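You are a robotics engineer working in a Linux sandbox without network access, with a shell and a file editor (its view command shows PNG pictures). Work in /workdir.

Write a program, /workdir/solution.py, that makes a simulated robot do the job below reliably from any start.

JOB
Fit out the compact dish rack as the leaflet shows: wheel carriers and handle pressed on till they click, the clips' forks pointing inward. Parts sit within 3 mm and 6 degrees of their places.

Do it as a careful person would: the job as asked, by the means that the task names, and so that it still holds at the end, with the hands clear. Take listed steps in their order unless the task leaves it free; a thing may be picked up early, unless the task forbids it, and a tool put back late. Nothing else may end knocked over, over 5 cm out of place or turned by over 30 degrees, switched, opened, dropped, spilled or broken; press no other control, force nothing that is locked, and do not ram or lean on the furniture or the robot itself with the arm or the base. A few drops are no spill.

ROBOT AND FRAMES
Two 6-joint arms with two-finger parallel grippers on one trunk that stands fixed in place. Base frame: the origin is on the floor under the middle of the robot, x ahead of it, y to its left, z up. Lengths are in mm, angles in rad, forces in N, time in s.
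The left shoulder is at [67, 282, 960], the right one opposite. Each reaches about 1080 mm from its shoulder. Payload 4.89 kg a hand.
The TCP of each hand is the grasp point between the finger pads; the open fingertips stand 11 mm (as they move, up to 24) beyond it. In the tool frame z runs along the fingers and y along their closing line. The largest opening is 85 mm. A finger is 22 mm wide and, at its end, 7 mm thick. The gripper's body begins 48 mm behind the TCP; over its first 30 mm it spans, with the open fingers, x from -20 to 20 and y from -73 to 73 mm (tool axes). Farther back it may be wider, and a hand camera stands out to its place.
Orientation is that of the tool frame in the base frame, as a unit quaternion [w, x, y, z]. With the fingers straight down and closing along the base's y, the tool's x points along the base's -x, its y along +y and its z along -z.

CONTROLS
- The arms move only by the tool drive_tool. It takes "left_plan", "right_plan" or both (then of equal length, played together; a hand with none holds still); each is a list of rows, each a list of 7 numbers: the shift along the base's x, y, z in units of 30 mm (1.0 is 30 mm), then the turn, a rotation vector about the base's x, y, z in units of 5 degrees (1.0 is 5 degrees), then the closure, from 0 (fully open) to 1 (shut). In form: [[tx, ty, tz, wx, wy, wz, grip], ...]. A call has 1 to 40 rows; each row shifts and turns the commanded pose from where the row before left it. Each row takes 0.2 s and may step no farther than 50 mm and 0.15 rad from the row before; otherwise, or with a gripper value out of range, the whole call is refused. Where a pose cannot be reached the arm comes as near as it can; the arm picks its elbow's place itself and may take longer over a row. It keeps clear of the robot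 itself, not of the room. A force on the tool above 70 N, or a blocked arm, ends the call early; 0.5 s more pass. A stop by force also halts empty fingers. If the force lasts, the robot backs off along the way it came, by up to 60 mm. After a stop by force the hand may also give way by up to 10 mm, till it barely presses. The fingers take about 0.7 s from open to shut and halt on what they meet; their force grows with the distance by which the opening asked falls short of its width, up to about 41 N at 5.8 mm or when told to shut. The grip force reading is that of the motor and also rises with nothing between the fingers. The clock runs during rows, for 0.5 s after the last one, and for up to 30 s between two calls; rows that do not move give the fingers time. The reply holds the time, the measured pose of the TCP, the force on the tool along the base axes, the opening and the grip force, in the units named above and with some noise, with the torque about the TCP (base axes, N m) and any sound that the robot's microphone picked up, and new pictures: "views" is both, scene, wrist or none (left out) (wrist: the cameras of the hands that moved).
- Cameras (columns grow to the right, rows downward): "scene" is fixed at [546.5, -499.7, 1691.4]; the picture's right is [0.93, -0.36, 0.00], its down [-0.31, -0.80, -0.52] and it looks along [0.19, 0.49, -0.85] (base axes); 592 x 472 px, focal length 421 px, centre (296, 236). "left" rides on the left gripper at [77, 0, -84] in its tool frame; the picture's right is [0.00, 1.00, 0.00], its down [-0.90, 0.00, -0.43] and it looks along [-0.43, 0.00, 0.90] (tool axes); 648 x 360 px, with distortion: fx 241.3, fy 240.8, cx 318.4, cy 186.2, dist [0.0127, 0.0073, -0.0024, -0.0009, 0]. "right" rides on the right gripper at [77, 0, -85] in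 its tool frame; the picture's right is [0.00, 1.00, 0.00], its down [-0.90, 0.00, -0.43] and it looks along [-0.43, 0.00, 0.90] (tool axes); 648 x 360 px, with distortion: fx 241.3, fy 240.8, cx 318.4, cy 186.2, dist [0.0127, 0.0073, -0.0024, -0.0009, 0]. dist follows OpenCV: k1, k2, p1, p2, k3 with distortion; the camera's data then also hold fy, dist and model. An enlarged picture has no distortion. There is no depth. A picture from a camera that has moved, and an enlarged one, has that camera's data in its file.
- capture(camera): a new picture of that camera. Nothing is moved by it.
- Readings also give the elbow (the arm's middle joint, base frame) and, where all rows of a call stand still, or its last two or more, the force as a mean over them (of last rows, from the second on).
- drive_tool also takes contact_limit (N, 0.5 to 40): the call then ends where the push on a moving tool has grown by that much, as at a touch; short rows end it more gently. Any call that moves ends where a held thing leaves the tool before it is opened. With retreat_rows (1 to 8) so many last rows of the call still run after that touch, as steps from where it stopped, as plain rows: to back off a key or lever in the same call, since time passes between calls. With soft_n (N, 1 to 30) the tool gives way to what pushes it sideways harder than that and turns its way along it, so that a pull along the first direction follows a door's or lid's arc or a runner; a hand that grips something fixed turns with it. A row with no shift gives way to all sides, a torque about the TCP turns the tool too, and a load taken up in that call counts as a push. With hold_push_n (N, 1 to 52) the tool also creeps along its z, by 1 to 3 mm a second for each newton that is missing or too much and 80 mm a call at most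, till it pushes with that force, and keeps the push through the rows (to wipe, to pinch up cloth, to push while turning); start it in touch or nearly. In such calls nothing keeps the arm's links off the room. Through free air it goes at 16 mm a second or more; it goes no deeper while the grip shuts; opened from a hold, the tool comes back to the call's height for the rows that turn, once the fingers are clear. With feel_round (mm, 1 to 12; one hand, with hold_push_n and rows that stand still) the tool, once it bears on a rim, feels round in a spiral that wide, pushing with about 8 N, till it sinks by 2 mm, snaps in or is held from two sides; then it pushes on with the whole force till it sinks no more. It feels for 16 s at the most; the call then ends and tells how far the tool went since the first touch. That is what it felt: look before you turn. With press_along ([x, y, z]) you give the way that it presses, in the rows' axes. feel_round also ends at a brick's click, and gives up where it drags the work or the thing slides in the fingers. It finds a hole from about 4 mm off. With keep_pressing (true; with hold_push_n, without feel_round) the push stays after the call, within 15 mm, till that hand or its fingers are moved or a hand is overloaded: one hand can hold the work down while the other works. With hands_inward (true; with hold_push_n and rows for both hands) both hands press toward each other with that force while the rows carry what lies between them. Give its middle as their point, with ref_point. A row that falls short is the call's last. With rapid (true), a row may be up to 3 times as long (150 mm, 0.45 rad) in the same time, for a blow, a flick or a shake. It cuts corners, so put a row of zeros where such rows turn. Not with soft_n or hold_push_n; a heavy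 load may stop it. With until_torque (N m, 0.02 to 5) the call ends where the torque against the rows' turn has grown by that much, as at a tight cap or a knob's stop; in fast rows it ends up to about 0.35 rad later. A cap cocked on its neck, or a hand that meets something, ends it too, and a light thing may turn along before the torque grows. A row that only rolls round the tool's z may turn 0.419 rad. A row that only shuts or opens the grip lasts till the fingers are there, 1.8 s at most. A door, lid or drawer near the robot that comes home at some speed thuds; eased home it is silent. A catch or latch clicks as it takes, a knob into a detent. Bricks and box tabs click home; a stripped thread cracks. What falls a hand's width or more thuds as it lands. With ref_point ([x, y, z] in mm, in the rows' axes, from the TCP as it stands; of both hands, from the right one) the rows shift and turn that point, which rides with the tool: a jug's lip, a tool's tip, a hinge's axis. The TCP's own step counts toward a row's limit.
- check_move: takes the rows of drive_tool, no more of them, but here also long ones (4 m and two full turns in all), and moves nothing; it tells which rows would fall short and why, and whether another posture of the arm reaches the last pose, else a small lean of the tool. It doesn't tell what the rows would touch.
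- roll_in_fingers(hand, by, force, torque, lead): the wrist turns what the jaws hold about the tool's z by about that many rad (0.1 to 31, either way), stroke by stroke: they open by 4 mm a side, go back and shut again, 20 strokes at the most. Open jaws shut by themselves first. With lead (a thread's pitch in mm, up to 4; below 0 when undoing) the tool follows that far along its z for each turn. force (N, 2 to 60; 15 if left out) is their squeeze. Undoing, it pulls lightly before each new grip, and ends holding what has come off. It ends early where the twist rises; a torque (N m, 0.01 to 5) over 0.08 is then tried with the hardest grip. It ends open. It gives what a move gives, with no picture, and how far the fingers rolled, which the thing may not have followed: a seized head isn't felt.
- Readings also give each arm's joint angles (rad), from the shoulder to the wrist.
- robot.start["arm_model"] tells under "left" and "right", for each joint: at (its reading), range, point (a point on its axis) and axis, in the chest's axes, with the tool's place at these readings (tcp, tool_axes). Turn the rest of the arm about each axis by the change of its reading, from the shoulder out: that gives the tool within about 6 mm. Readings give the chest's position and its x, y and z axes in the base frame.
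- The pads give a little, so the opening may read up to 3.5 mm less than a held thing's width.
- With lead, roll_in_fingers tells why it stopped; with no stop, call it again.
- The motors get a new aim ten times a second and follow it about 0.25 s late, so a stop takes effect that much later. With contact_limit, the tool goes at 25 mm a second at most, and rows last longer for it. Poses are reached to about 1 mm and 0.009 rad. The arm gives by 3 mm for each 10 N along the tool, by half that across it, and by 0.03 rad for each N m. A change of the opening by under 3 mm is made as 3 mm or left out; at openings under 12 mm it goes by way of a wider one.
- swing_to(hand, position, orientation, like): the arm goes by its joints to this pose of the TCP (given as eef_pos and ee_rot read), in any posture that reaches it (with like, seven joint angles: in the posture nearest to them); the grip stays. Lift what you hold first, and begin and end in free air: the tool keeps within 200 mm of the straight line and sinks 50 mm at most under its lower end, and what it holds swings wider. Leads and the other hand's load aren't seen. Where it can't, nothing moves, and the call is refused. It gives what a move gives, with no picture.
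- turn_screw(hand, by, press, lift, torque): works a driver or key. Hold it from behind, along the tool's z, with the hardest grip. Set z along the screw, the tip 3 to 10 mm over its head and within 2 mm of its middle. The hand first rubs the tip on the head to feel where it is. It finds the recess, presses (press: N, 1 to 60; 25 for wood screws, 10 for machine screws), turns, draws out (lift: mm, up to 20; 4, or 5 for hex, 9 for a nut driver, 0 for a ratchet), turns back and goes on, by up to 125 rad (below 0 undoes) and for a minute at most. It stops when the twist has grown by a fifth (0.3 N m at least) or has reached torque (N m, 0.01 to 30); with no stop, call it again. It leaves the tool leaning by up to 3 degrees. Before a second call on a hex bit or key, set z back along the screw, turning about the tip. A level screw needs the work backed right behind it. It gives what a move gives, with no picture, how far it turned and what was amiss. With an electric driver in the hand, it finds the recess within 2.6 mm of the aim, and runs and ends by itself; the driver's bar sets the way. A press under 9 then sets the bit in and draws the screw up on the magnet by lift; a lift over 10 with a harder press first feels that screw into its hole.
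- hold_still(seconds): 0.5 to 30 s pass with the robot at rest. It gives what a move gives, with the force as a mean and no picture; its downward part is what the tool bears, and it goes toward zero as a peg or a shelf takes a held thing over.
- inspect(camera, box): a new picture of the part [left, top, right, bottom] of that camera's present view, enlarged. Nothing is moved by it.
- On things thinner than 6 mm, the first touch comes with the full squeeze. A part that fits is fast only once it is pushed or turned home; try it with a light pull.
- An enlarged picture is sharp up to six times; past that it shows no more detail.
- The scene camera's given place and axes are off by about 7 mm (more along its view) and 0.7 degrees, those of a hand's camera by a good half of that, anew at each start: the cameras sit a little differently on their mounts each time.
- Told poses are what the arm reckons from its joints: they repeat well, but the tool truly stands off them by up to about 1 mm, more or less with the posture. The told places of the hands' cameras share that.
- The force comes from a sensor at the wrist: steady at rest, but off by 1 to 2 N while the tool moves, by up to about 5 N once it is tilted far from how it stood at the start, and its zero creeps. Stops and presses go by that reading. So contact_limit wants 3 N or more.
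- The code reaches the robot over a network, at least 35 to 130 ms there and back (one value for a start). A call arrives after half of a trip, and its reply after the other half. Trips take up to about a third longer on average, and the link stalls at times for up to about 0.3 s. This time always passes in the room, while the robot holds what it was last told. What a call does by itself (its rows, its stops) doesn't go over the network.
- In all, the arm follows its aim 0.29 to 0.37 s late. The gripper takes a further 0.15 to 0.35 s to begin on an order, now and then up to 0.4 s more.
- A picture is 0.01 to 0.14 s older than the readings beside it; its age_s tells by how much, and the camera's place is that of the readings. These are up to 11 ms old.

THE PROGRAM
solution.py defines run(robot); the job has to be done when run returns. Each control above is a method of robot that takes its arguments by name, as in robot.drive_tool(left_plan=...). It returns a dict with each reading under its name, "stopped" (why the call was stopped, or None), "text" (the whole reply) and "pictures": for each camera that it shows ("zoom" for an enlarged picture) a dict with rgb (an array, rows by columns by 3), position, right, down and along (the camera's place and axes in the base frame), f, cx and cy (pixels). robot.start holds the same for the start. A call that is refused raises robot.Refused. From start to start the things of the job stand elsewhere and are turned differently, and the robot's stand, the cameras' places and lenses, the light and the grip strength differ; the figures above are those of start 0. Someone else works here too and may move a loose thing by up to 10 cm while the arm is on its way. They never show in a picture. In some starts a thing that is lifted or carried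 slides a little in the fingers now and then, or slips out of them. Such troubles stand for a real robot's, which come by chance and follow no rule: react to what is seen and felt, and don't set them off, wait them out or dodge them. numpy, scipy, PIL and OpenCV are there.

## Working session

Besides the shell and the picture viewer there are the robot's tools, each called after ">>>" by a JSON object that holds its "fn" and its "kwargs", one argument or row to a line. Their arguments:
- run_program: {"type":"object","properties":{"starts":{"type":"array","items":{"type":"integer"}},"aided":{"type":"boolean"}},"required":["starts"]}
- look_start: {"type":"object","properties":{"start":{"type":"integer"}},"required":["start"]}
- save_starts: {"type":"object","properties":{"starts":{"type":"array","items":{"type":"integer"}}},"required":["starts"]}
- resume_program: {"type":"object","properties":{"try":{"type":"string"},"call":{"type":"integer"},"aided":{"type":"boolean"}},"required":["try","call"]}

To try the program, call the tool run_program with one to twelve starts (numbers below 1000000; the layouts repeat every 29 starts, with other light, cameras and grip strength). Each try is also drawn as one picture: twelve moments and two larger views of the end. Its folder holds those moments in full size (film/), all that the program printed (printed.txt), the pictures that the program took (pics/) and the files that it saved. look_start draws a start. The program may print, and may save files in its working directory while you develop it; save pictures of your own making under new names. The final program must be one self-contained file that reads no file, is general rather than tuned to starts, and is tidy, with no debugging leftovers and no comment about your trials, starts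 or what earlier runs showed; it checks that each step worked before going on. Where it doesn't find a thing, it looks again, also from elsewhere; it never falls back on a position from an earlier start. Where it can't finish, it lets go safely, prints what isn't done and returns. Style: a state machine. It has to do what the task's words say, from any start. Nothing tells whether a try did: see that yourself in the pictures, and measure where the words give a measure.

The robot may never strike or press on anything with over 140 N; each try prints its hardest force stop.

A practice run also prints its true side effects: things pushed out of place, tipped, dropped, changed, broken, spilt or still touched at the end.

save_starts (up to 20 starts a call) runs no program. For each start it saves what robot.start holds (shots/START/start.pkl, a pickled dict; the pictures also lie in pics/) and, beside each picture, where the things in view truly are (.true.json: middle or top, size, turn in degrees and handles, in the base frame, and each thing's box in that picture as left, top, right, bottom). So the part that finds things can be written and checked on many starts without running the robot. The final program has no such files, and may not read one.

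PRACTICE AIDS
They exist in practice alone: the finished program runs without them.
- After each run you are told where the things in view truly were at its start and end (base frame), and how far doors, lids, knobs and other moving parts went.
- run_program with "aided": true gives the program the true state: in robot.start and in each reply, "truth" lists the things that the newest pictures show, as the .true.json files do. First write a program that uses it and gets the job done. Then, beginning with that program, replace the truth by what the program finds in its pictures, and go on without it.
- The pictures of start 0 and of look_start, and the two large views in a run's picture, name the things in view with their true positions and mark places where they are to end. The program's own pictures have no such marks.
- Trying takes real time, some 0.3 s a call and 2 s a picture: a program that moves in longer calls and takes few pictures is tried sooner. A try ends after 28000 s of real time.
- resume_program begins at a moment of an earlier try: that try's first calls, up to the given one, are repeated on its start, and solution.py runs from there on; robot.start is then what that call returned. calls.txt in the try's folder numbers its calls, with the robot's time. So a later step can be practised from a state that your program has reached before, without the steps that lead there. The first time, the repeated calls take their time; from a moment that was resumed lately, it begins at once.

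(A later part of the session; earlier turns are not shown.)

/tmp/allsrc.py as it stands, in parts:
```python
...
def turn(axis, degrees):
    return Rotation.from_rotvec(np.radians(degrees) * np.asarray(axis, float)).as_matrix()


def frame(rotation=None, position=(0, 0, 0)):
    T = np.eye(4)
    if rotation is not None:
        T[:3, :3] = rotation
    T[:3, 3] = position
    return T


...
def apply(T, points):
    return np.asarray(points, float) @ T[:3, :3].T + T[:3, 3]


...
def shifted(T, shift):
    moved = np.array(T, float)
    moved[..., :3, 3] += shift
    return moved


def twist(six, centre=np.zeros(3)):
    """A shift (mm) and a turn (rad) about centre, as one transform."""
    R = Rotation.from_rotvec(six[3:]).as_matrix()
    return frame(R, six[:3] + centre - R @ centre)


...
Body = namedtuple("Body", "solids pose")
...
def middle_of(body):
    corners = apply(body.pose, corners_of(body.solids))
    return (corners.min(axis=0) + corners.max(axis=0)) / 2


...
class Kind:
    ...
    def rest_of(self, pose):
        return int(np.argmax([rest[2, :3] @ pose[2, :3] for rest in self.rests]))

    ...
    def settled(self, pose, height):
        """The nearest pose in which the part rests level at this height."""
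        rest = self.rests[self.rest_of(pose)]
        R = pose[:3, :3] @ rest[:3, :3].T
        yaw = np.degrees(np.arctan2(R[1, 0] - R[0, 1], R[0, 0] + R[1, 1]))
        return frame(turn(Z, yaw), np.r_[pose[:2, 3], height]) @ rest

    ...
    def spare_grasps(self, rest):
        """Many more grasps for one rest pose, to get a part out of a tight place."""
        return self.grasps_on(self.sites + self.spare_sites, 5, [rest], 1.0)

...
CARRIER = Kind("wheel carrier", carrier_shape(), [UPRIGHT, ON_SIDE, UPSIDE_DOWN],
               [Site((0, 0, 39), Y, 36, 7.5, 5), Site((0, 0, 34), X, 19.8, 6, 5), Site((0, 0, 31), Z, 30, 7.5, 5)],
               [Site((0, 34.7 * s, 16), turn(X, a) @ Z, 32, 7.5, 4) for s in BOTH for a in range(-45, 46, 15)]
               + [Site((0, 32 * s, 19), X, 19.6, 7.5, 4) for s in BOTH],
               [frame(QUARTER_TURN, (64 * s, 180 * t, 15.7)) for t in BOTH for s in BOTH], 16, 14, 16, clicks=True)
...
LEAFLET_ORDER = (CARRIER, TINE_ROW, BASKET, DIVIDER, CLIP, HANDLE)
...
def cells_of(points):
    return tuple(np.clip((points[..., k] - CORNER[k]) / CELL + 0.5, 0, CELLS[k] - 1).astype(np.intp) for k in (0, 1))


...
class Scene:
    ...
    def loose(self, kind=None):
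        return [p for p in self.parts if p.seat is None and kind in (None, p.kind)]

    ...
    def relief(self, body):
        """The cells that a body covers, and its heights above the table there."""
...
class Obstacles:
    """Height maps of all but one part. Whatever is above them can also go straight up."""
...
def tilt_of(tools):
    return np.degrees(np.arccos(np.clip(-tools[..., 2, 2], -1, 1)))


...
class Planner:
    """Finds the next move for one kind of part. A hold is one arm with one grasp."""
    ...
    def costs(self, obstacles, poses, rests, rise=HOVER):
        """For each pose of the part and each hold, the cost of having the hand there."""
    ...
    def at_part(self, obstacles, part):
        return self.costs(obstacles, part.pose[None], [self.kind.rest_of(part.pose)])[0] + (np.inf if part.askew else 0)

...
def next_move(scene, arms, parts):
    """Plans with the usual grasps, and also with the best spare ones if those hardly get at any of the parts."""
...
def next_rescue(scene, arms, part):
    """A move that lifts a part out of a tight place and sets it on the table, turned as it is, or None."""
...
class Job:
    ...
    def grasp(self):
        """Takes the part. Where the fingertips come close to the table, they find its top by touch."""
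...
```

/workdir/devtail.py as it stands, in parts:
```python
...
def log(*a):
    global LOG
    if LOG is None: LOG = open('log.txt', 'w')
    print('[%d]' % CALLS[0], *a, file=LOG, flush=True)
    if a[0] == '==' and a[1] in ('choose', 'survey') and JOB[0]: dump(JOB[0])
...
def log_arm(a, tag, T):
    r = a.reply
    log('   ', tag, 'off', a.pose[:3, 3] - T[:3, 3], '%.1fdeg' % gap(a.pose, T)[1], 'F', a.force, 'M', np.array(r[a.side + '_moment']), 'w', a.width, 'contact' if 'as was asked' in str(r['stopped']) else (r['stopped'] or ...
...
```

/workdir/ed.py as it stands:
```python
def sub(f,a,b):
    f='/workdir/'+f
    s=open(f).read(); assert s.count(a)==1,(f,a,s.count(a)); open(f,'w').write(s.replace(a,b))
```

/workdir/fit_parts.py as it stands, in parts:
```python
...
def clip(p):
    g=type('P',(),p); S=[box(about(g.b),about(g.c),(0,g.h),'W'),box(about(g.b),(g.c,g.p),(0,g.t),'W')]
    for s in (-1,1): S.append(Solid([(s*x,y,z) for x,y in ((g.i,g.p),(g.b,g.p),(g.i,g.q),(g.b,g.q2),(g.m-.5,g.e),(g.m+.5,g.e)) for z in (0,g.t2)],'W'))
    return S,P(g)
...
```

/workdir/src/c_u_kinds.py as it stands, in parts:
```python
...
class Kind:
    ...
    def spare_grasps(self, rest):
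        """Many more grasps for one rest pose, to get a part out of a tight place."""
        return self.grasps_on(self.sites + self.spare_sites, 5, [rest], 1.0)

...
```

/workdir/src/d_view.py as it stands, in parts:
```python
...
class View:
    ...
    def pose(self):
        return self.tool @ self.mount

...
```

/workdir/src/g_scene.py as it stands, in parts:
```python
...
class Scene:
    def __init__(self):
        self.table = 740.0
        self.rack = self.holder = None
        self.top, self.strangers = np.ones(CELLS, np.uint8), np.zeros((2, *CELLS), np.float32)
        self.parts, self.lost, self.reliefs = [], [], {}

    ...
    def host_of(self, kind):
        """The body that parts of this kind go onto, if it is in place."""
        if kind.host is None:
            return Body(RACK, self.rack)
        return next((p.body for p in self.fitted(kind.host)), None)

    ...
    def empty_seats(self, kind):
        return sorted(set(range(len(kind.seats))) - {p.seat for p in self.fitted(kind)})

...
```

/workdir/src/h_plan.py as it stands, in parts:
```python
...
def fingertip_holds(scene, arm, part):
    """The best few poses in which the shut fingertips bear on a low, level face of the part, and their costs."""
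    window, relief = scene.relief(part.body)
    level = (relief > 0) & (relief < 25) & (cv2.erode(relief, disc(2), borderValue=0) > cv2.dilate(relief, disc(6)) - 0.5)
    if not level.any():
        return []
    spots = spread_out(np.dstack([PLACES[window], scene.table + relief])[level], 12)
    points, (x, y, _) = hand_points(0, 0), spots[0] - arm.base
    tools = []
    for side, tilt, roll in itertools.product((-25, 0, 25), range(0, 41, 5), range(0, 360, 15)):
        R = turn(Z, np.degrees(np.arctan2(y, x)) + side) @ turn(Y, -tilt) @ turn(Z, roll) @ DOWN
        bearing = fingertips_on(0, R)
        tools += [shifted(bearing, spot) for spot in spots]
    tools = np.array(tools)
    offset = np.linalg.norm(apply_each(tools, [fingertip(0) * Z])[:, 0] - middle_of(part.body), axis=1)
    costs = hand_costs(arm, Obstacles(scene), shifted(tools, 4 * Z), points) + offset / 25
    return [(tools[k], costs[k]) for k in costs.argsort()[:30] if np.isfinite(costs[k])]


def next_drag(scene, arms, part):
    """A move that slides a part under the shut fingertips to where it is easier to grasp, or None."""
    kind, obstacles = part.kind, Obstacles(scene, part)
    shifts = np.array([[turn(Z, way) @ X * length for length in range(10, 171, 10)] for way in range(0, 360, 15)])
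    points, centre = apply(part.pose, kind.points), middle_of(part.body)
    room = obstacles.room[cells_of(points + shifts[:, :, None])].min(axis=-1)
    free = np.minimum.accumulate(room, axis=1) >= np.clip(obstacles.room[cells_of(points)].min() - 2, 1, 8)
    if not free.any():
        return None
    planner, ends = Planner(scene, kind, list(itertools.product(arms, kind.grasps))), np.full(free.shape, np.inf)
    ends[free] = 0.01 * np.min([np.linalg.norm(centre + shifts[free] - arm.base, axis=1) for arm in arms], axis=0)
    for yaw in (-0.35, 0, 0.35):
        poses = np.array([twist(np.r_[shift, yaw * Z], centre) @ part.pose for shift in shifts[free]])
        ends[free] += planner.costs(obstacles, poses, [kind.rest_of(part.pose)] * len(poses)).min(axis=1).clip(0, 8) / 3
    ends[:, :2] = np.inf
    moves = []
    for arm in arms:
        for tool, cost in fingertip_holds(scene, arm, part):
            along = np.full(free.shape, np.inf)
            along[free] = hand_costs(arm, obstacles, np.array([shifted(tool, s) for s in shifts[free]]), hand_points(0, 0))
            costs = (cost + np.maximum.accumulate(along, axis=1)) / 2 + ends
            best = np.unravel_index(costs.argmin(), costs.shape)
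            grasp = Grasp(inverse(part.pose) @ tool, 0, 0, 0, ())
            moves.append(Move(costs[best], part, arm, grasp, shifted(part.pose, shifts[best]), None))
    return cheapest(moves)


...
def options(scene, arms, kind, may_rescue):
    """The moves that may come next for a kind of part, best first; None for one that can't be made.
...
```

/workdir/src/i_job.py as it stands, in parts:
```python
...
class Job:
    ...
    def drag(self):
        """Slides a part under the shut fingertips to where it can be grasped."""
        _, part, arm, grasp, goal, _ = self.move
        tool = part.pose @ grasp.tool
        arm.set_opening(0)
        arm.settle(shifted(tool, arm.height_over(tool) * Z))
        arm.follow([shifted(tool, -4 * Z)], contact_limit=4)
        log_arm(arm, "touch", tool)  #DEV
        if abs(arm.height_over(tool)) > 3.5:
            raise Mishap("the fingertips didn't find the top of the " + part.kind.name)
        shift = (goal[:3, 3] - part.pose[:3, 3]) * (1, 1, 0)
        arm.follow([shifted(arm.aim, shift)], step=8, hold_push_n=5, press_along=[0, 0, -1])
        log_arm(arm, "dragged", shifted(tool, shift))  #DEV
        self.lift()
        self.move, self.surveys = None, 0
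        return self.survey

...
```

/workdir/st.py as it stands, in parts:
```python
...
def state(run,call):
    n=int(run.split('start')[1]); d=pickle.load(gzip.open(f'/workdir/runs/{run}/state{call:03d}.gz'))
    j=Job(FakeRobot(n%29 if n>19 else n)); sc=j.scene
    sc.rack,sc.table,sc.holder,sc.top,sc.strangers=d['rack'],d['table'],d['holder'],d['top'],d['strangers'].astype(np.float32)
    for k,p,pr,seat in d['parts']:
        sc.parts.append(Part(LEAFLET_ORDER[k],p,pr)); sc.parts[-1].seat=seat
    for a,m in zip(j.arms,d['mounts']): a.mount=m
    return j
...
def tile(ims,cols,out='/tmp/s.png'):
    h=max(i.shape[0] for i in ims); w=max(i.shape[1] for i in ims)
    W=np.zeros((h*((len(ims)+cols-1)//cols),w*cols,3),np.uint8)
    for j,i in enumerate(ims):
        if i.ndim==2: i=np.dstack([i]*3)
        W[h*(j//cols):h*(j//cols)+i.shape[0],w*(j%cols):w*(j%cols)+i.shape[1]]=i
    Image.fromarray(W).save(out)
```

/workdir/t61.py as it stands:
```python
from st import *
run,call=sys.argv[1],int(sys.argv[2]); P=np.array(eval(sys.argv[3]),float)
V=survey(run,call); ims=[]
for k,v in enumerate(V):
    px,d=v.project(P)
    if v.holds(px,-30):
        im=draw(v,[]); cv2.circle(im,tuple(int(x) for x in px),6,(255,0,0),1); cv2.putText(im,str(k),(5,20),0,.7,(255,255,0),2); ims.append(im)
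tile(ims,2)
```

View /tmp/s.png

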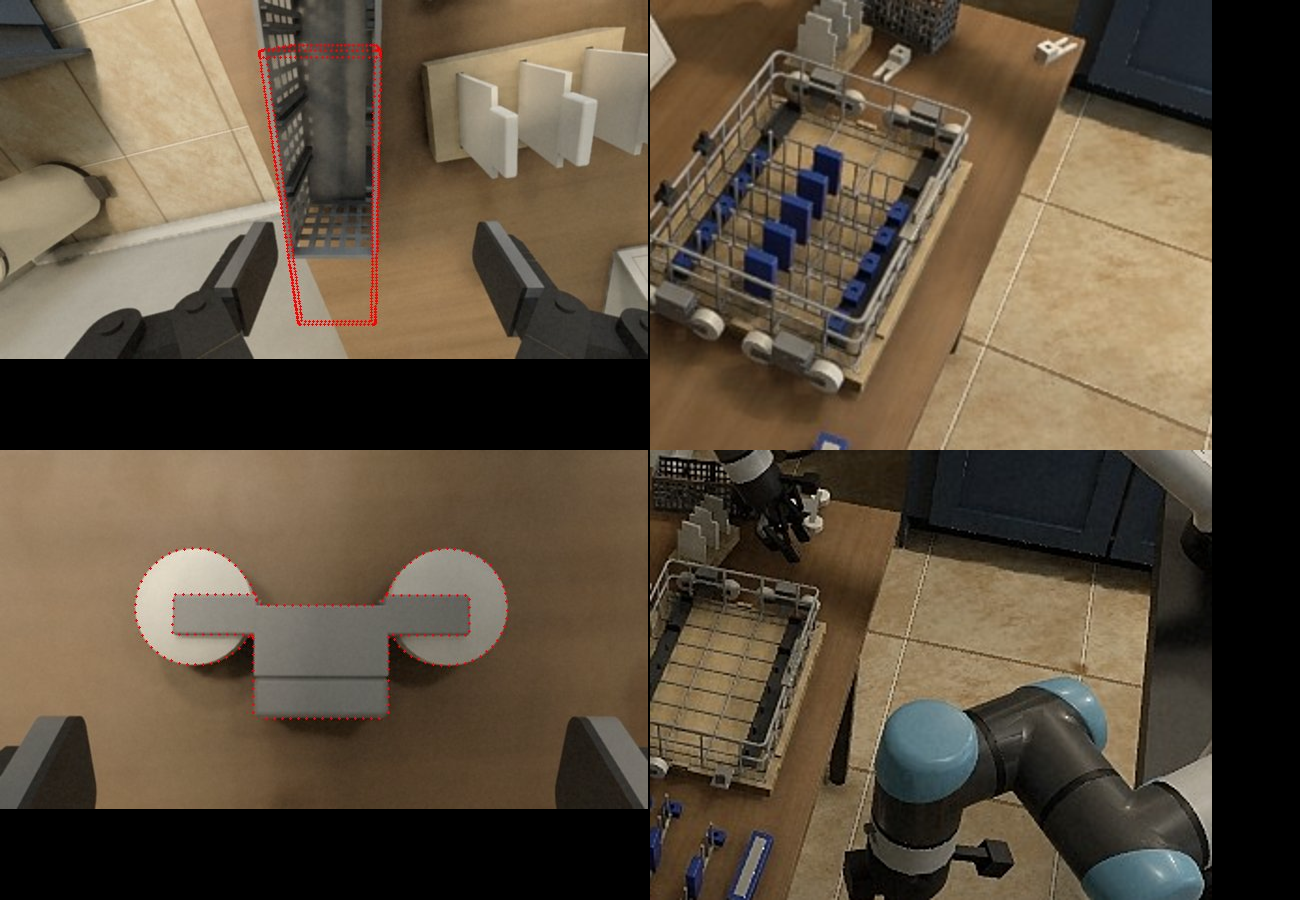

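```bash
cd /workdir && grep -E "MOVE wheel|stock" runs/027_start63/log.txt | cut -c1-100 | sed -n '18,32p'; grep -E "MOVE.* w0 " runs/02[357]_*/log.txt | cut -c6-120 | grep -v start63; ls runs/027_start63/ | grep -E "state[123]" | tr '\n' ' '; python3 t61.py 027_start63 179 "(972,-26,750)"; cat t11.py | head -30
```

```text
[304] MOVE wheel carrier right r1(969,-20) > r1(969,-50) w0 tilt 20/20 cost 19.5
[336] stock {} divi.r0^(934,-136)0.81 divi.r0^(931,-176)0.76 tine.r0(949,275)0.75 bask.r0(880,-325)0
[336] MOVE wheel carrier right r1(969,-48) > r1(1008,-37) w0 tilt 25/25 cost 18.2
[366] stock {} divi.r0^(934,-136)0.79 tine.r0(949,275)0.77 bask.r0(879,-325)0.73 divi.r0^(930,-176)0
[366] MOVE wheel carrier right r1(1008,-37) > r1(761,-220) w32 tilt 30/30 cost 17.1
[384] MOVE wheel carrier left r1(761,-220) > r0(638,540) w36 tilt 60/30 cost 8.3
[406] MOVE wheel carrier left r0(637,539) > S2 w36 tilt 0/0 cost 1.7
[496] stock {} divi.r0^(934,-136)0.81 divi.r0^(927,-215)0.79 divi.r0^(931,-176)0.78 tine.r0(949,275)
[567] stock {} divi.r0^(934,-136)0.81 divi.r0^(931,-176)0.77 divi.r0^(927,-216)0.77 bask.r0(880,-324
[622] stock {} divi.r0^(934,-136)0.82 divi.r0^(927,-216)0.77 divi.r0^(931,-175)0.76 clip.r0(636,-158
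[818] stock {} 
023_start31/log.txt:[124] MOVE wheel carrier left r1(983,30) > r1(983,80) w0 tilt 25/25 cost 19.6
023_start31/log.txt:[153] MOVE wheel carrier left r1(984,78) > r1(1029,156) w0 tilt 15/15 cost 16.5
025_start23/log.txt:[239] MOVE wheel carrier right r1(937,-125) > r1(937,-275) w0 tilt 15/15 cost 11.2
025_start25/log.txt:[204] MOVE wheel carrier right r1(969,28) > r1(969,-51) w0 tilt 30/30 cost 18.4
025_start26/log.txt:[149] MOVE wheel carrier right r1(1009,-228) > r1(980,-220) w0 tilt 25/25 cost 19.7
025_start27/log.txt:[378] MOVE tine row left r0(1102,482) > r0(932,482) w0 tilt 25/25 cost 17.2
025_start27/log.txt:[550] MOVE clip right r0(1026,-91) > r0(985,-245) w0 tilt 35/35 cost 12.4
027_start56/log.txt:[328] MOVE tine row left r0(1104,481) > r0(934,481) w0 tilt 25/25 cost 17.4
027_start56/log.txt:[498] MOVE clip right r0(1026,-91) > r0(984,-245) w0 tilt 35/35 cost 12.3
027_start58/log.txt:[537] MOVE clip right r0(1091,-184) > r0(978,-298) w0 tilt 35/35 cost 11.6
027_start71/log.txt:[389] MOVE handle right r4(589,116) > r4(607,184) w0 tilt 5/5 cost 15.4
027_start71/log.txt:[423] MOVE handle left r1(607,182) > r1(607,352) w0 tilt 5/5 cost 7.3
027_start75/log.txt:[401] MOVE clip right r0(941,-5) > r0(941,-175) w0 tilt 25/25 cost 11.9
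027_start77/log.txt:[134] MOVE wheel carrier right r1(1016,-163) > r1(995,-184) w0 tilt 25/25 cost 20.5
027_start77/log.txt:[166] MOVE wheel carrier right r1(1003,-181) > r1(1003,-261) w0 tilt 25/25 cost 20.1
027_start77/log.txt:[198] MOVE wheel carrier right r1(1011,-260) > r1(996,-234) w0 tilt 25/25 cost 19.7
027_start77/log.txt:[228] MOVE wheel carrier right r1(997,-233) > r1(989,-204) w0 tilt 20/20 cost 19.7
027_start77/log.txt:[258] MOVE wheel carrier right r1(991,-204) > r1(999,-233) w0 tilt 20/20 cost 19.7
027_start77/log.txt:[289] MOVE wheel carrier right r1(1000,-233) > r1(1000,-283) w0 tilt 20/20 cost 19.7
027_start77/log.txt:[321] MOVE wheel carrier right r1(1001,-280) > r1(988,-232) w0 tilt 20/20 cost 19.6
027_start77/log.txt:[353] MOVE wheel carrier right r1(989,-232) > r1(997,-261) w0 tilt 20/20 cost 19.6
state116.gz state124.gz state147.gz state156.gz state179.gz state188.gz state211.gz state219.gz state242.gz state251.gz state274.gz state281.gz state304.gz state313.gz state336.gz state343.gz state366.gz state384.gz from t10 import *
def why(s,kind,xy):
    sc,arms,views=stock(s)
    if sc.missing(): sc.parts=[p for p in sc.parts if p.kind is DIVIDER]+[p for p in true_parts(truth(s)) if p.kind is not DIVIDER]; sc.strangers=np.array(sc.strangers)*(PLACES[...,1]>-380)
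    part=min(sc.loose(kind),key=lambda p:np.linalg.norm(p.pose[:2,3]-xy)); sc.parts=[p for p in sc.parts if p.kind is not kind or p is part]
    O=Obstacles(sc,part); r=kind.rest_of(part.pose); print('start',s,'mid',middle_of(part.body),'Z dir',part.pose[:3,2],'Y dir',part.pose[:3,1])
    best=[]
    for a in arms.values():
        for g in kind.spare_grasps(r):
            if not g.fits[r]: continue
            T=part.pose@g.tool; j,ok=a.joints_for(T[None]); ok2=a.joints_for(shifted(T,60*Z)[None])[1]
            if j[0,2]<.1: continue
            cells,h,clear=O.placed(a,j,hand_points(g.width,g.opening)); pen=(O.tight[cells]-h)[0]; k=pen.argmax()
            best.append((pen[k],'  %s w%d tilt %d dir %d elbow %.2f roll %.2f ok %d%d links %d pen %.0f n %d at tool %s'%(a.side[0],g.width,tilt_of(T),np.degrees(np.arctan2(T[1,2],T[0,2])),j[0,2],j[0,5],ok[0],ok2[0],clear[0],pen[k],(pen>0).sum(),hand_points(g.width,g.opening)[k].round()),(pen>0).sum()))
    for b in sorted(best,key=lambda b:b[2])[:8]: print(b[1])
    im=np.dstack([np.clip((O.tight-sc.table)*2,0,255)]*3).astype(np.uint8); w,rel=sc.relief(part.body); im[w][rel>0]=(255,0,0)
    c=cells_of(part.pose[:3,3]); im=np.pad(im,((100,100),(100,100),(0,0)))[c[0]:c[0]+200,c[1]:c[1]+200]
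    return cv2.resize(im[::-1,::-1],None,fx=2,fy=2)
if __name__=='__main__':
  tile([why(2,CARRIER,(984,29)),why(5,CARRIER,(979,1)),why(0,CLIP,(1091,-185))],3)
```

View /tmp/s.png

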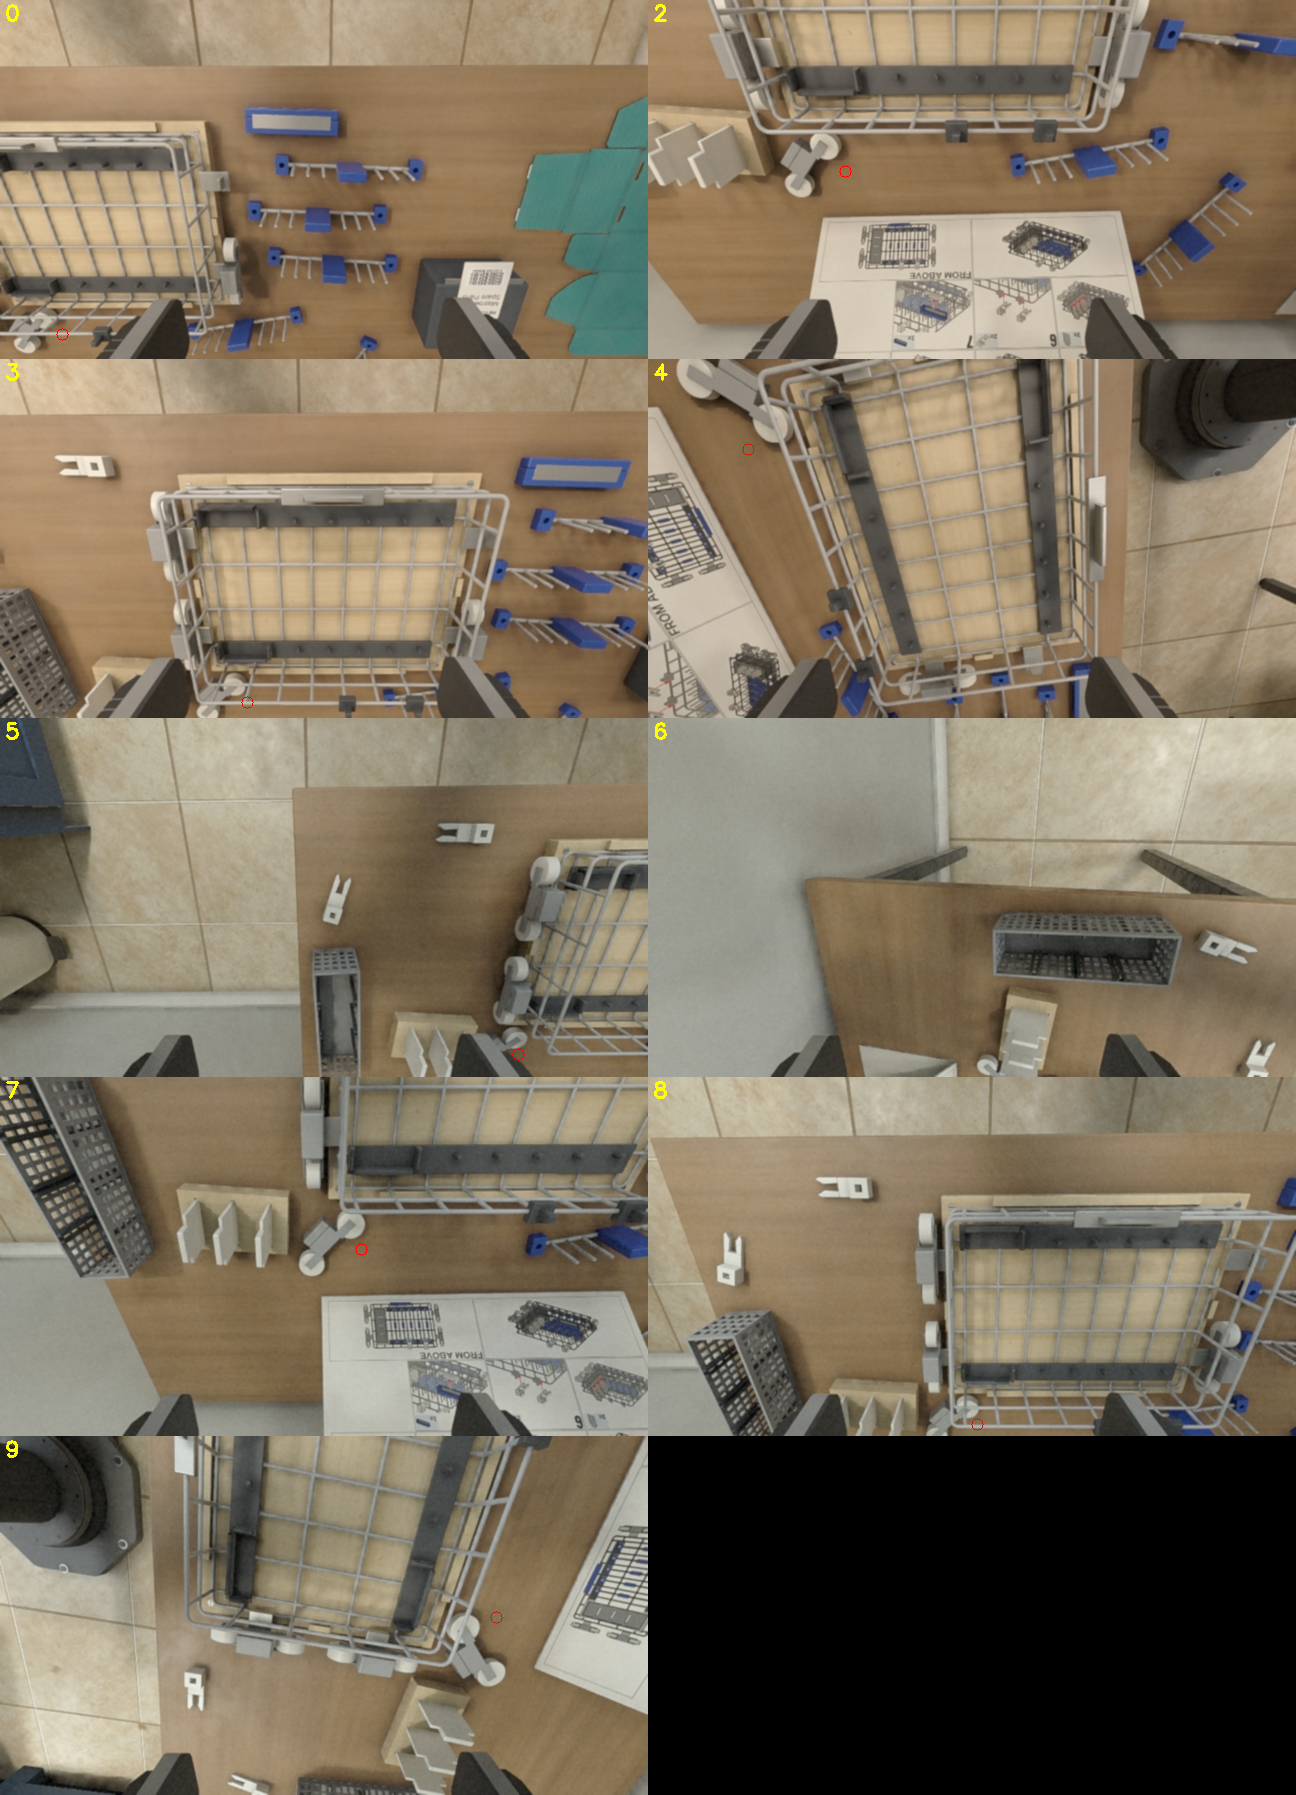

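```bash
cd /workdir && export OMP_NUM_THREADS=1 && grep -E "MOVE wheel" runs/027_start77/log.txt | cut -c1-100 | tail -5; cat > t64.py <<'E'
from st import *
ims=[]
for a in sys.argv[1:]:
    run,call=a.split(':'); j=state(run,int(call)); sc=j.scene
    part=max(sc.loose(CARRIER),key=lambda p:p.pose[0,3]); kind=part.kind; O=Obstacles(sc,part); r=kind.rest_of(part.pose)
    t=time.time(); m=next_rescue(sc,j.arms,part)
    print(a,middle_of(part.body),'yaw',np.degrees(np.arctan2(part.pose[1,2],part.pose[0,2])).round(),'rescue',m and (m.cost,m.arm.side,m.grasp.width),'%.0fs'%(time.time()-t))
    shifts=np.array([[turn(Z,w)@X*l for l in range(10,171,10)] for w in range(0,360,15)])
    pts=apply(part.pose,kind.points); room=O.room[cells_of(pts+shifts[:,:,None])].min(-1)
    free=np.minimum.accumulate(room,axis=1)>=np.clip(O.room[cells_of(pts)].min()-2,1,8)
    poses=np.array([shifted(part.pose,s) for s in shifts[free]])
    im=np.dstack([np.clip((O.tight-sc.table)*2,0,255)]*3).astype(np.uint8); w,rel=sc.relief(part.body); im[w][rel>0]=(90,0,0)
    for name,G in (('usual',kind.grasps),('spare',kind.spare_grasps(r))):
        t=time.time(); H=list(itertools.product(j.arms,G)); C=Planner(sc,kind,H).costs(O,poses,[r]*len(poses)); c=C.min(1)
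        print('  ',name,len(G),'free',len(poses),'graspable',np.isfinite(c).sum(),'best',c.min().round(1),shifts[free][c.argmin()],'useful holds',np.isfinite(C).any(0).sum(),'%.0fs'%(time.time()-t))
    for s,k in zip(shifts[free],c): im[cells_of(middle_of(part.body)+s)]=(0,255,0) if np.isfinite(k) else (0,100,255)
    cc=cells_of(part.pose[:3,3]); im=np.pad(im,((100,100),(100,100),(0,0)))[cc[0]+20:cc[0]+180,cc[1]:cc[1]+200]
    ims.append(cv2.resize(im[::-1,::-1],None,fx=2,fy=2,interpolation=0))
tile(ims,3)
E
python3 t64.py 027_start63:116 027_start63:179 027_start77:134 027_start77:228 023_start31:124 025_start25:204
```

```text
[321] MOVE wheel carrier right r1(1001,-280) > r1(988,-232) w0 tilt 20/20 cost 19.6
[353] MOVE wheel carrier right r1(989,-232) > r1(997,-261) w0 tilt 20/20 cost 19.6
[383] MOVE wheel carrier right r1(998,-259) > r1(810,-183) w36 tilt 20/20 cost 14.4
[401] MOVE wheel carrier left r1(811,-184) > r0(722,-168) w36 tilt 45/45 cost 8.7
[419] MOVE wheel carrier right r0(722,-168) > S0 w36 tilt 0/0 cost 2.1
027_start63:116 [969.13 -11.   750.2 ] yaw -133.0 rescue None 11s
   usual 110 free 104 graspable 0 best inf [10.  0.  0.] useful holds 0 0s
   spare 516 free 104 graspable 25 best 1.6 [  0. 140.   0.] useful holds 12 1s
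027_start63:179 [962.83 -66.09 750.48] yaw -132.0 rescue None 11s
   usual 110 free 87 graspable 0 best inf [10.  0.  0.] useful holds 0 0s
   spare 516 free 87 graspable 15 best 2.3 [30.  0.  0.] useful holds 8 2s
027_start77:134 [1038.81 -162.06  750.59] yaw 5.0 rescue None 10s
   usual 110 free 221 graspable 0 best inf [10.  0.  0.] useful holds 0 0s
   spare 516 free 221 graspable 5 best 1.8 [-23.29 -86.93   0.  ] useful holds 4 1s
027_start77:228 [1018.8  -231.51  750.75] yaw 8.0 rescue None 10s
   usual 110 free 185 graspable 0 best inf [10.  0.  0.] useful holds 0 0s
   spare 516 free 185 graspable 17 best 1.6 [ -0. -20.   0.] useful holds 5 1s
023_start31:124 [968.76  22.65 750.73] yaw -152.0 rescue None 10s
   usual 110 free 141 graspable 2 best 0.8 [ 44.   164.21   0.  ] useful holds 3 0s
   spare 516 free 141 graspable 37 best 0.8 [ 44.   164.21   0.  ] useful holds 141 2s
025_start25:204 [984.62  21.2  750.9 ] yaw -27.0 rescue None 11s
   usual 110 free 155 graspable 11 best 1.2 [  -0. -140.    0.] useful holds 2 0s
   spare 516 free 155 graspable 39 best 1.0 [ 25.88 -96.59   0.  ] useful holds 80 2s
```

View /tmp/s.png

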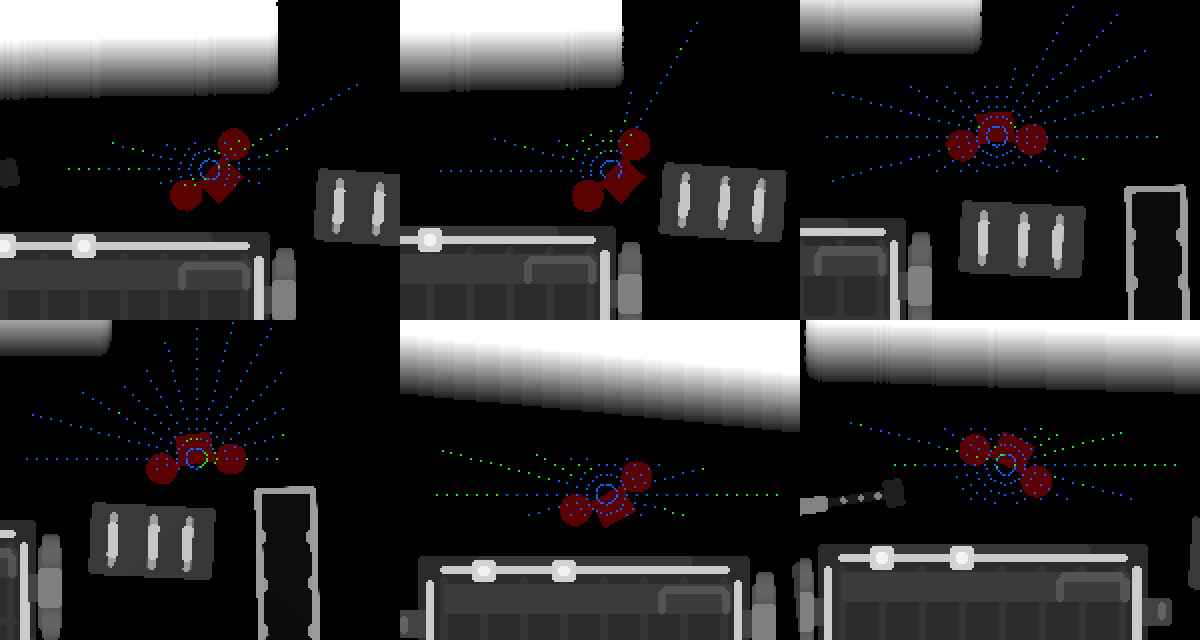

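```bash
cd /workdir && export OMP_NUM_THREADS=1 && python3 - <<'E'
from ed import sub
sub('src/h_plan.py','''    planner, ends = Planner(scene, kind, list(itertools.product(arms, kind.grasps))), np.full(free.shape, np.inf)
    ends[free] = 0.01 * np.min([np.linalg.norm(centre + shifts[free] - arm.base, axis=1) for arm in arms], axis=0)
    for yaw in (-0.35, 0, 0.35):
        poses = np.array([twist(np.r_[shift, yaw * Z], centre) @ part.pose for shift in shifts[free]])
        ends[free] += planner.costs(obstacles, poses, [kind.rest_of(part.pose)] * len(poses)).min(axis=1).clip(0, 8) / 3
    ends[:, :2] = np.inf
''','''    rest, ends = kind.rest_of(part.pose), np.full(free.shape, np.inf)
    planner = Planner(scene, kind, list(itertools.product(arms, kind.grasps + kind.spare_grasps(rest))))
    ends[free] = 0.01 * np.min([np.linalg.norm(centre + shifts[free] - arm.base, axis=1) for arm in arms], axis=0)
    for error in ((0, 0, 0), (3, 0, 0.1), (0, 3, -0.1), (-3, 0, -0.3), (0, -3, 0.3)):
        poses = np.array([twist(np.r_[shift + (*error[:2], 0), error[2] * Z], centre) @ part.pose for shift in shifts[free]])
        ends[free] += planner.costs(obstacles, poses, [rest] * len(poses)).min(axis=1).clip(0, 10) / 5
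    for spot in (centre, *scene.dead_ends):
        ends[np.linalg.norm(centre + shifts - spot, axis=-1) < 18] = np.inf
''')
sub('src/h_plan.py','''    """A move that slides a part under the shut fingertips to where it is easier to grasp, or None."""
''','''    """A move that slides a part under the shut fingertips to where it is easier to grasp, or None.

    The part may end a little off and turned. It never goes back to a place that it had to be slid from.
    """
''')
sub('src/g_scene.py','''self.parts, self.lost, self.reliefs = [], [], {}''','''self.parts, self.lost, self.dead_ends, self.reliefs = [], [], [], {}''')
sub('src/i_job.py','''        log_arm(arm, "dragged", shifted(tool, shift))  #DEV
''','''        log_arm(arm, "dragged", shifted(tool, shift))  #DEV
        self.scene.dead_ends.append(middle_of(part.body))
''')
E
cat > t65.py <<'E'
"""planner sim with options(); args RUN:CALL[:kinds]"""
from st import *
def desc(P,k): return '%s(%d,%d)'%('r%d'%k.rest_of(P),P[0,3],P[1,3])
def sim(j,kinds=LEAFLET_ORDER,rng=np.random.default_rng(1),only=None):
    sc=j.scene; out=[]
    for kind in LEAFLET_ORDER:
        line=[]; odd=False
        for it in range(24 if kind in kinds else 0):
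            if not sc.empty_seats(kind) or not sc.loose(kind): break
            m=next(filter(None,options(sc,j.arms,kind,True)),None)
            if m is None: line.append('STUCK '+str([desc(p.pose,kind) for p in sc.loose(kind)])); odd=True; break
            tag='' if m.grasp.fits else 'RESCUE' if m.grasp.width else 'TIP' if m.grasp.opening else 'DRAG'
            odd|=bool(tag)
            line.append('%s %s>%s w%d%s c%.0f'%(m.arm.side[0],desc(m.part.pose,m.part.kind),desc(m.goal,m.part.kind) if m.seat is None else 'S%d'%m.seat,m.grasp.width,tag,m.cost) if tag else m.arm.side[0]+('S' if m.seat is not None else 't'))
            goal=m.goal
            if tag=='DRAG':
                sc.dead_ends.append(middle_of(m.part.body)); goal=twist(np.r_[rng.normal(0,2,2),0,0,0,rng.normal(0,.06)],middle_of(Body(kind.solids,goal)))@goal
            if tag=='TIP': goal=kind.settled(goal@frame(turn(Y,90)),sc.table)
            m.part.pose,m.part.seat,m.part.propped=goal,m.seat,False
        if odd or len(line)>len(kind.seats)*3: out.append(kind.name[:5]+' '+' | '.join(line))
        for p,k in zip(sc.loose(kind),sc.empty_seats(kind)): p.pose,p.seat=sc.host_of(kind).pose@kind.seats[k],k
    return out
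if __name__=='__main__':
    for a in sys.argv[1:]:
        a=a.split(':'); t=time.time(); kinds=[LEAFLET_ORDER[int(k)] for k in a[2]] if len(a)>2 else LEAFLET_ORDER
        print(a,sim(state(a[0],int(a[1])),kinds),'%.0fs'%(time.time()-t),flush=True)
E
(python3 t65.py 027_start63:116:0 027_start63:179:0 027_start77:134:0 027_start77:228:0 023_start31:124:0 025_start25:204:0 > /tmp/a.txt 2>&1 &); python3 t65.py 025_start23:239:0 025_start26:149:0 027_start56:328:14 027_start58:537:4 027_start71:389:5 027_start75:401:4; sleep 45; cat /tmp/a.txt
```

```text
['025_start23', '239', '0'] ['wheel r r1(937,-125)>r1(937,-275) w0DRAG c11 | rt | rt | rS'] 38s
['025_start26', '149', '0'] ['wheel r r1(1009,-228)>r1(1039,-228) w0DRAG c17 | rt | lt | lS'] 22s
['027_start56', '328', '14'] ['tine  l r0(1104,481)>r0(934,481) w0DRAG c16 | lS', 'clip rt | lS | r r0(1026,-92)>r0(992,-217) w0DRAG c12 | rt | lS'] 34s
['027_start58', '537', '4'] ['clip r r0(1091,-184)>r0(978,-298) w0DRAG c12 | rS'] 4s
['027_start71', '389', '5'] ['handl r r4(589,116)>r4(607,184) w0DRAG c10 | lt | lt | lS'] 72s
['027_start75', '401', '4'] ['clip r r0(941,-5)>r0(941,-175) w0DRAG c12 | rt | lS'] 23s
['027_start63', '116', '0'] ['wheel r r1(980,0)>r1(985,-18) w0DRAG c18 | rt | lt | lS'] 38s
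['027_start63', '179', '0'] ['wheel r r1(973,-54)>r1(990,-44) w0DRAG c17 | rt | lt | lS'] 26s
['027_start77', '134', '0'] ['wheel r r1(1016,-163)>r1(1036,-163) w0DRAG c20 | r r1(1035,-162)>r1(1045,-180) w0DRAG c20 | r r1(1046,-180)>r1(1061,-154) w0DRAG c21 | r r1(1059,-154)>r1(1049,-137) w0DRAG c21 | r r1(1050,-136)>r1(1050,-256) w0DRAG c23 | r r1(1049,-257)>r1(1035,-243) w0DRAG c20 | r r1(1034,-241)>r1(994,-241) w0DRAG c17 | rt | lt | rS'] 54s
['027_start77', '228', '0'] ['wheel r r1(997,-233)>r1(1002,-253) w0DRAG c15 | rt | lt | rS'] 17s
['023_start31', '124', '0'] ['wheel r r1(983,30)>r1(983,-129) w0DRAG c13 | rt | rt | lS | l r2(592,-254)>r2(670,-227) w20RESCUE c1 | r r2(670,-227)>r2(684,-254) w0TIP c1 | rt | lt | lS'] 95s
```

```bash
cd /workdir && export OMP_NUM_THREADS=1 && python3 - <<'E'
from ed import sub
sub('src/h_plan.py','''.min(axis=1).clip(0, 10) / 5
''','''.min(axis=1).clip(0, 20) / 5
    ends[free] = (ends[free] + 0.35 * np.sqrt(np.linalg.norm(shifts[free][:, None] - shifts[free], axis=2))).min(axis=1)
''')
sub('src/h_plan.py','''costs.argsort()[:30] if np.isfinite(costs[k])]''','''costs.argsort()[:150] if np.isfinite(costs[k])]''')
sub('src/h_plan.py','''    """A move that slides a part under the shut fingertips to where it is easier to grasp, or None.
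''','''    """A move that slides a part under the shut fingertips to or toward where it can be grasped, or None.
''')
E
(python3 t65.py 027_start63:116:0 027_start63:179:0 027_start77:134:0 027_start77:228:0 023_start31:124:0 025_start25:204:0 > /tmp/a.txt 2>&1 &); python3 t65.py 025_start23:239:0 025_start26:149:0 027_start56:328:14 027_start58:537:4 027_start71:389:5 027_start75:401:4; sleep 60; cat /tmp/a.txt
```

```text
['025_start23', '239', '0'] ['wheel r r1(937,-125)>r1(937,-275) w0DRAG c11 | rt | rt | rS'] 35s
['025_start26', '149', '0'] ['wheel r r1(1009,-228)>r1(988,-207) w0DRAG c18 | rt | lt | lS'] 21s
['027_start56', '328', '14'] ['tine  l r0(1104,481)>r0(934,481) w0DRAG c16 | lS', 'clip rt | lS | r r0(1026,-92)>r0(992,-217) w0DRAG c12 | rt | lS'] 36s
['027_start58', '537', '4'] ['clip r r0(1091,-184)>r0(978,-298) w0DRAG c12 | rS'] 9s
['027_start71', '389', '5'] ['handl r r4(589,116)>r4(607,184) w0DRAG c12 | lt | lt | lS'] 85s
['027_start75', '401', '4'] ['clip r r0(941,-5)>r0(941,-175) w0DRAG c12 | rt | lS'] 25s
['027_start63', '116', '0'] ['wheel l r1(980,0)>r1(1003,87) w0DRAG c20 | l r1(1003,89)>r1(988,115) w0DRAG c15 | lt | lt | lS'] 45s
['027_start63', '179', '0'] ['wheel r r1(973,-54)>r1(990,-44) w0DRAG c21 | rt | lt | lS'] 25s
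['027_start77', '134', '0'] ['wheel r r1(1016,-163)>r1(1036,-163) w0DRAG c26 | r r1(1037,-164)>r1(1037,-304) w0DRAG c21 | r r1(1035,-303)>r1(1006,-311) w0DRAG c15 | r r1(1007,-311)>r1(1007,-291) w0DRAG c15 | r r1(1006,-291)>r1(1025,-286) w0DRAG c16 | r r1(1025,-285)>r1(1011,-271) w0DRAG c16 | rt | lt | rS'] 68s
['027_start77', '228', '0'] ['wheel r r1(997,-233)>r1(1002,-253) w0DRAG c15 | rt | lt | rS'] 22s
['023_start31', '124', '0'] ['wheel r r1(983,30)>r1(983,-129) w0DRAG c13 | rt | rt | lS | l r2(592,-254)>r2(670,-227) w20RESCUE c1 | r r2(670,-227)>r2(684,-254) w0TIP c1 | rt | lt | lS'] 97s
```

```bash
cd /workdir && export OMP_NUM_THREADS=1 && cat > t66.py <<'E'
from st import *
j=state('027_start77',134); sc=j.scene; part=max(sc.loose(CARRIER),key=lambda p:p.pose[0,3]); kind=CARRIER; P0=part.pose
print(len(sc.loose(CARRIER)),sc.empty_seats(CARRIER))
for x,y in ((1007,-311),(1006,-291),(1025,-285),(1011,-271)):
  for yaw in (-.15,0,.15):
    part.pose=twist(np.r_[x-P0[0,3],y-P0[1,3],0,0,0,yaw],middle_of(Body(kind.solids,P0)))@P0
    H=list(itertools.product(j.arms,kind.spare_grasps(kind.rest_of(part.pose)))); c=Planner(sc,kind,H).at_part(Obstacles(sc,part),part)
    m=next_move(sc,j.arms,[part]) if yaw==0 else 0
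    print(x,y,yaw,np.isfinite(c).sum(),[(H[k][1].width,round(tilt_of(part.pose@H[k][1].tool)),c[k].round(1)) for k in c.argsort()[:3]],m and m.cost)
E
python3 t66.py
```

```text
1 [0]
1007 -311 -0.15 0 [(36, 20, inf), (36, 20, inf), (36, 15, inf)] 0
1007 -311 0 1 [(36, 20, 2.3), (32, 20, inf), (32, 20, inf)] 14.605180854706632
1007 -311 0.15 1 [(36, 20, 2.5), (32, 20, inf), (32, 20, inf)] 0
1006 -291 -0.15 1 [(36, 20, 2.7), (32, 20, inf), (32, 20, inf)] 0
1006 -291 0 0 [(36, 20, inf), (36, 20, inf), (36, 15, inf)] None
1006 -291 0.15 1 [(36, 20, 2.9), (32, 20, inf), (32, 20, inf)] 0
1025 -285 -0.15 0 [(36, 20, inf), (36, 20, inf), (36, 15, inf)] 0
1025 -285 0 0 [(36, 20, inf), (36, 20, inf), (36, 15, inf)] None
1025 -285 0.15 0 [(36, 20, inf), (36, 20, inf), (36, 15, inf)] 0
1011 -271 -0.15 0 [(36, 20, inf), (36, 20, inf), (36, 15, inf)] 0
1011 -271 0 0 [(36, 20, inf), (36, 20, inf), (36, 15, inf)] None
1011 -271 0.15 0 [(36, 20, inf), (36, 20, inf), (36, 15, inf)] 0
```

```bash
cd /workdir && export OMP_NUM_THREADS=1 && sed -i 's/self.grasps_on(self.sites + self.spare_sites, 5, \[rest\], 1.0)/self.grasps_on(self.sites + self.spare_sites, 2, [rest], 1.0)/' src/c_u_kinds.py && cat > t67.py <<'E'
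from t65 import *
for a in sys.argv[1:]:
  for seed in range(3):
    r,c,k=a.split(':'); t=time.time(); print(a,sim(state(r,int(c)),[LEAFLET_ORDER[int(k)]],np.random.default_rng(seed)),'%.0fs'%(time.time()-t),flush=True)
E
(python3 t67.py 027_start63:116:0 > /tmp/a.txt 2>&1 &); python3 t67.py 027_start77:134:0; sleep 5; cat /tmp/a.txt
```

```text
027_start77:134:0 ['wheel r r1(1016,-163)>r1(1016,-233) w0DRAG c23 | rt | rt | rS'] 42s
027_start77:134:0 ['wheel r r1(1016,-163)>r1(1016,-233) w0DRAG c23 | rt | rt | rS'] 31s
027_start77:134:0 ['wheel r r1(1016,-163)>r1(1016,-233) w0DRAG c23 | rt | rt | rS'] 33s
027_start63:116:0 ['wheel l r1(980,0)>r1(980,90) w0DRAG c19 | lt | lt | lS'] 55s
027_start63:116:0 ['wheel l r1(980,0)>r1(980,90) w0DRAG c19 | lt | lt | lS'] 40s
```

```bash
cd /workdir; python3 - <<'E'
import glob,re,collections,numpy as np
S=collections.defaultdict(list)
for f in sorted(glob.glob('runs/02[1-7]_*/log.txt')):
    L=open(f).read().split('\n')
    for i,l in enumerate(L):
        if l.endswith('== approach'):
            for k in range(i+1,min(i+4,len(L))):
                m=re.search(r'look#(\d+) (.*) shift.*support ([\d.]+) n (\d+)',L[k])
                if m:
                    nxt=next((x for x in L[k+1:k+12] if 'TROUBLE' in x or '== carry' in x or '== choose' in x or '== survey' in x),'')
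                    S[m.group(2)].append((float(m.group(3)),f.split('/')[1][:3]+'_'+f.split('/')[1][9:],int(m.group(1)),nxt.split('] ')[-1].replace('TROUBLE the ','!').replace('== ','')[:22])); break
for k,v in S.items():
    v.sort(); print(k,len(v),'q10 %.2f'%np.quantile([x[0] for x in v],.1)); print('   ','; '.join('%.2f %s#%d %s'%x for x in v if .3<x[0]<.72))
E
```

```text
wheel carrier 374 q10 0.89
    
tine row 238 q10 0.84
    0.68 022_13#42 carry; 0.68 025_23#53 carry; 0.69 022_13#36 carry; 0.71 022_3#51 carry
basket 52 q10 0.78
    0.51 027_64#42 choose; 0.52 027_64#43 !fingers missed the ba
divider 129 q10 0.97
    
clip 106 q10 0.87
    
handle 71 q10 0.86
    
```

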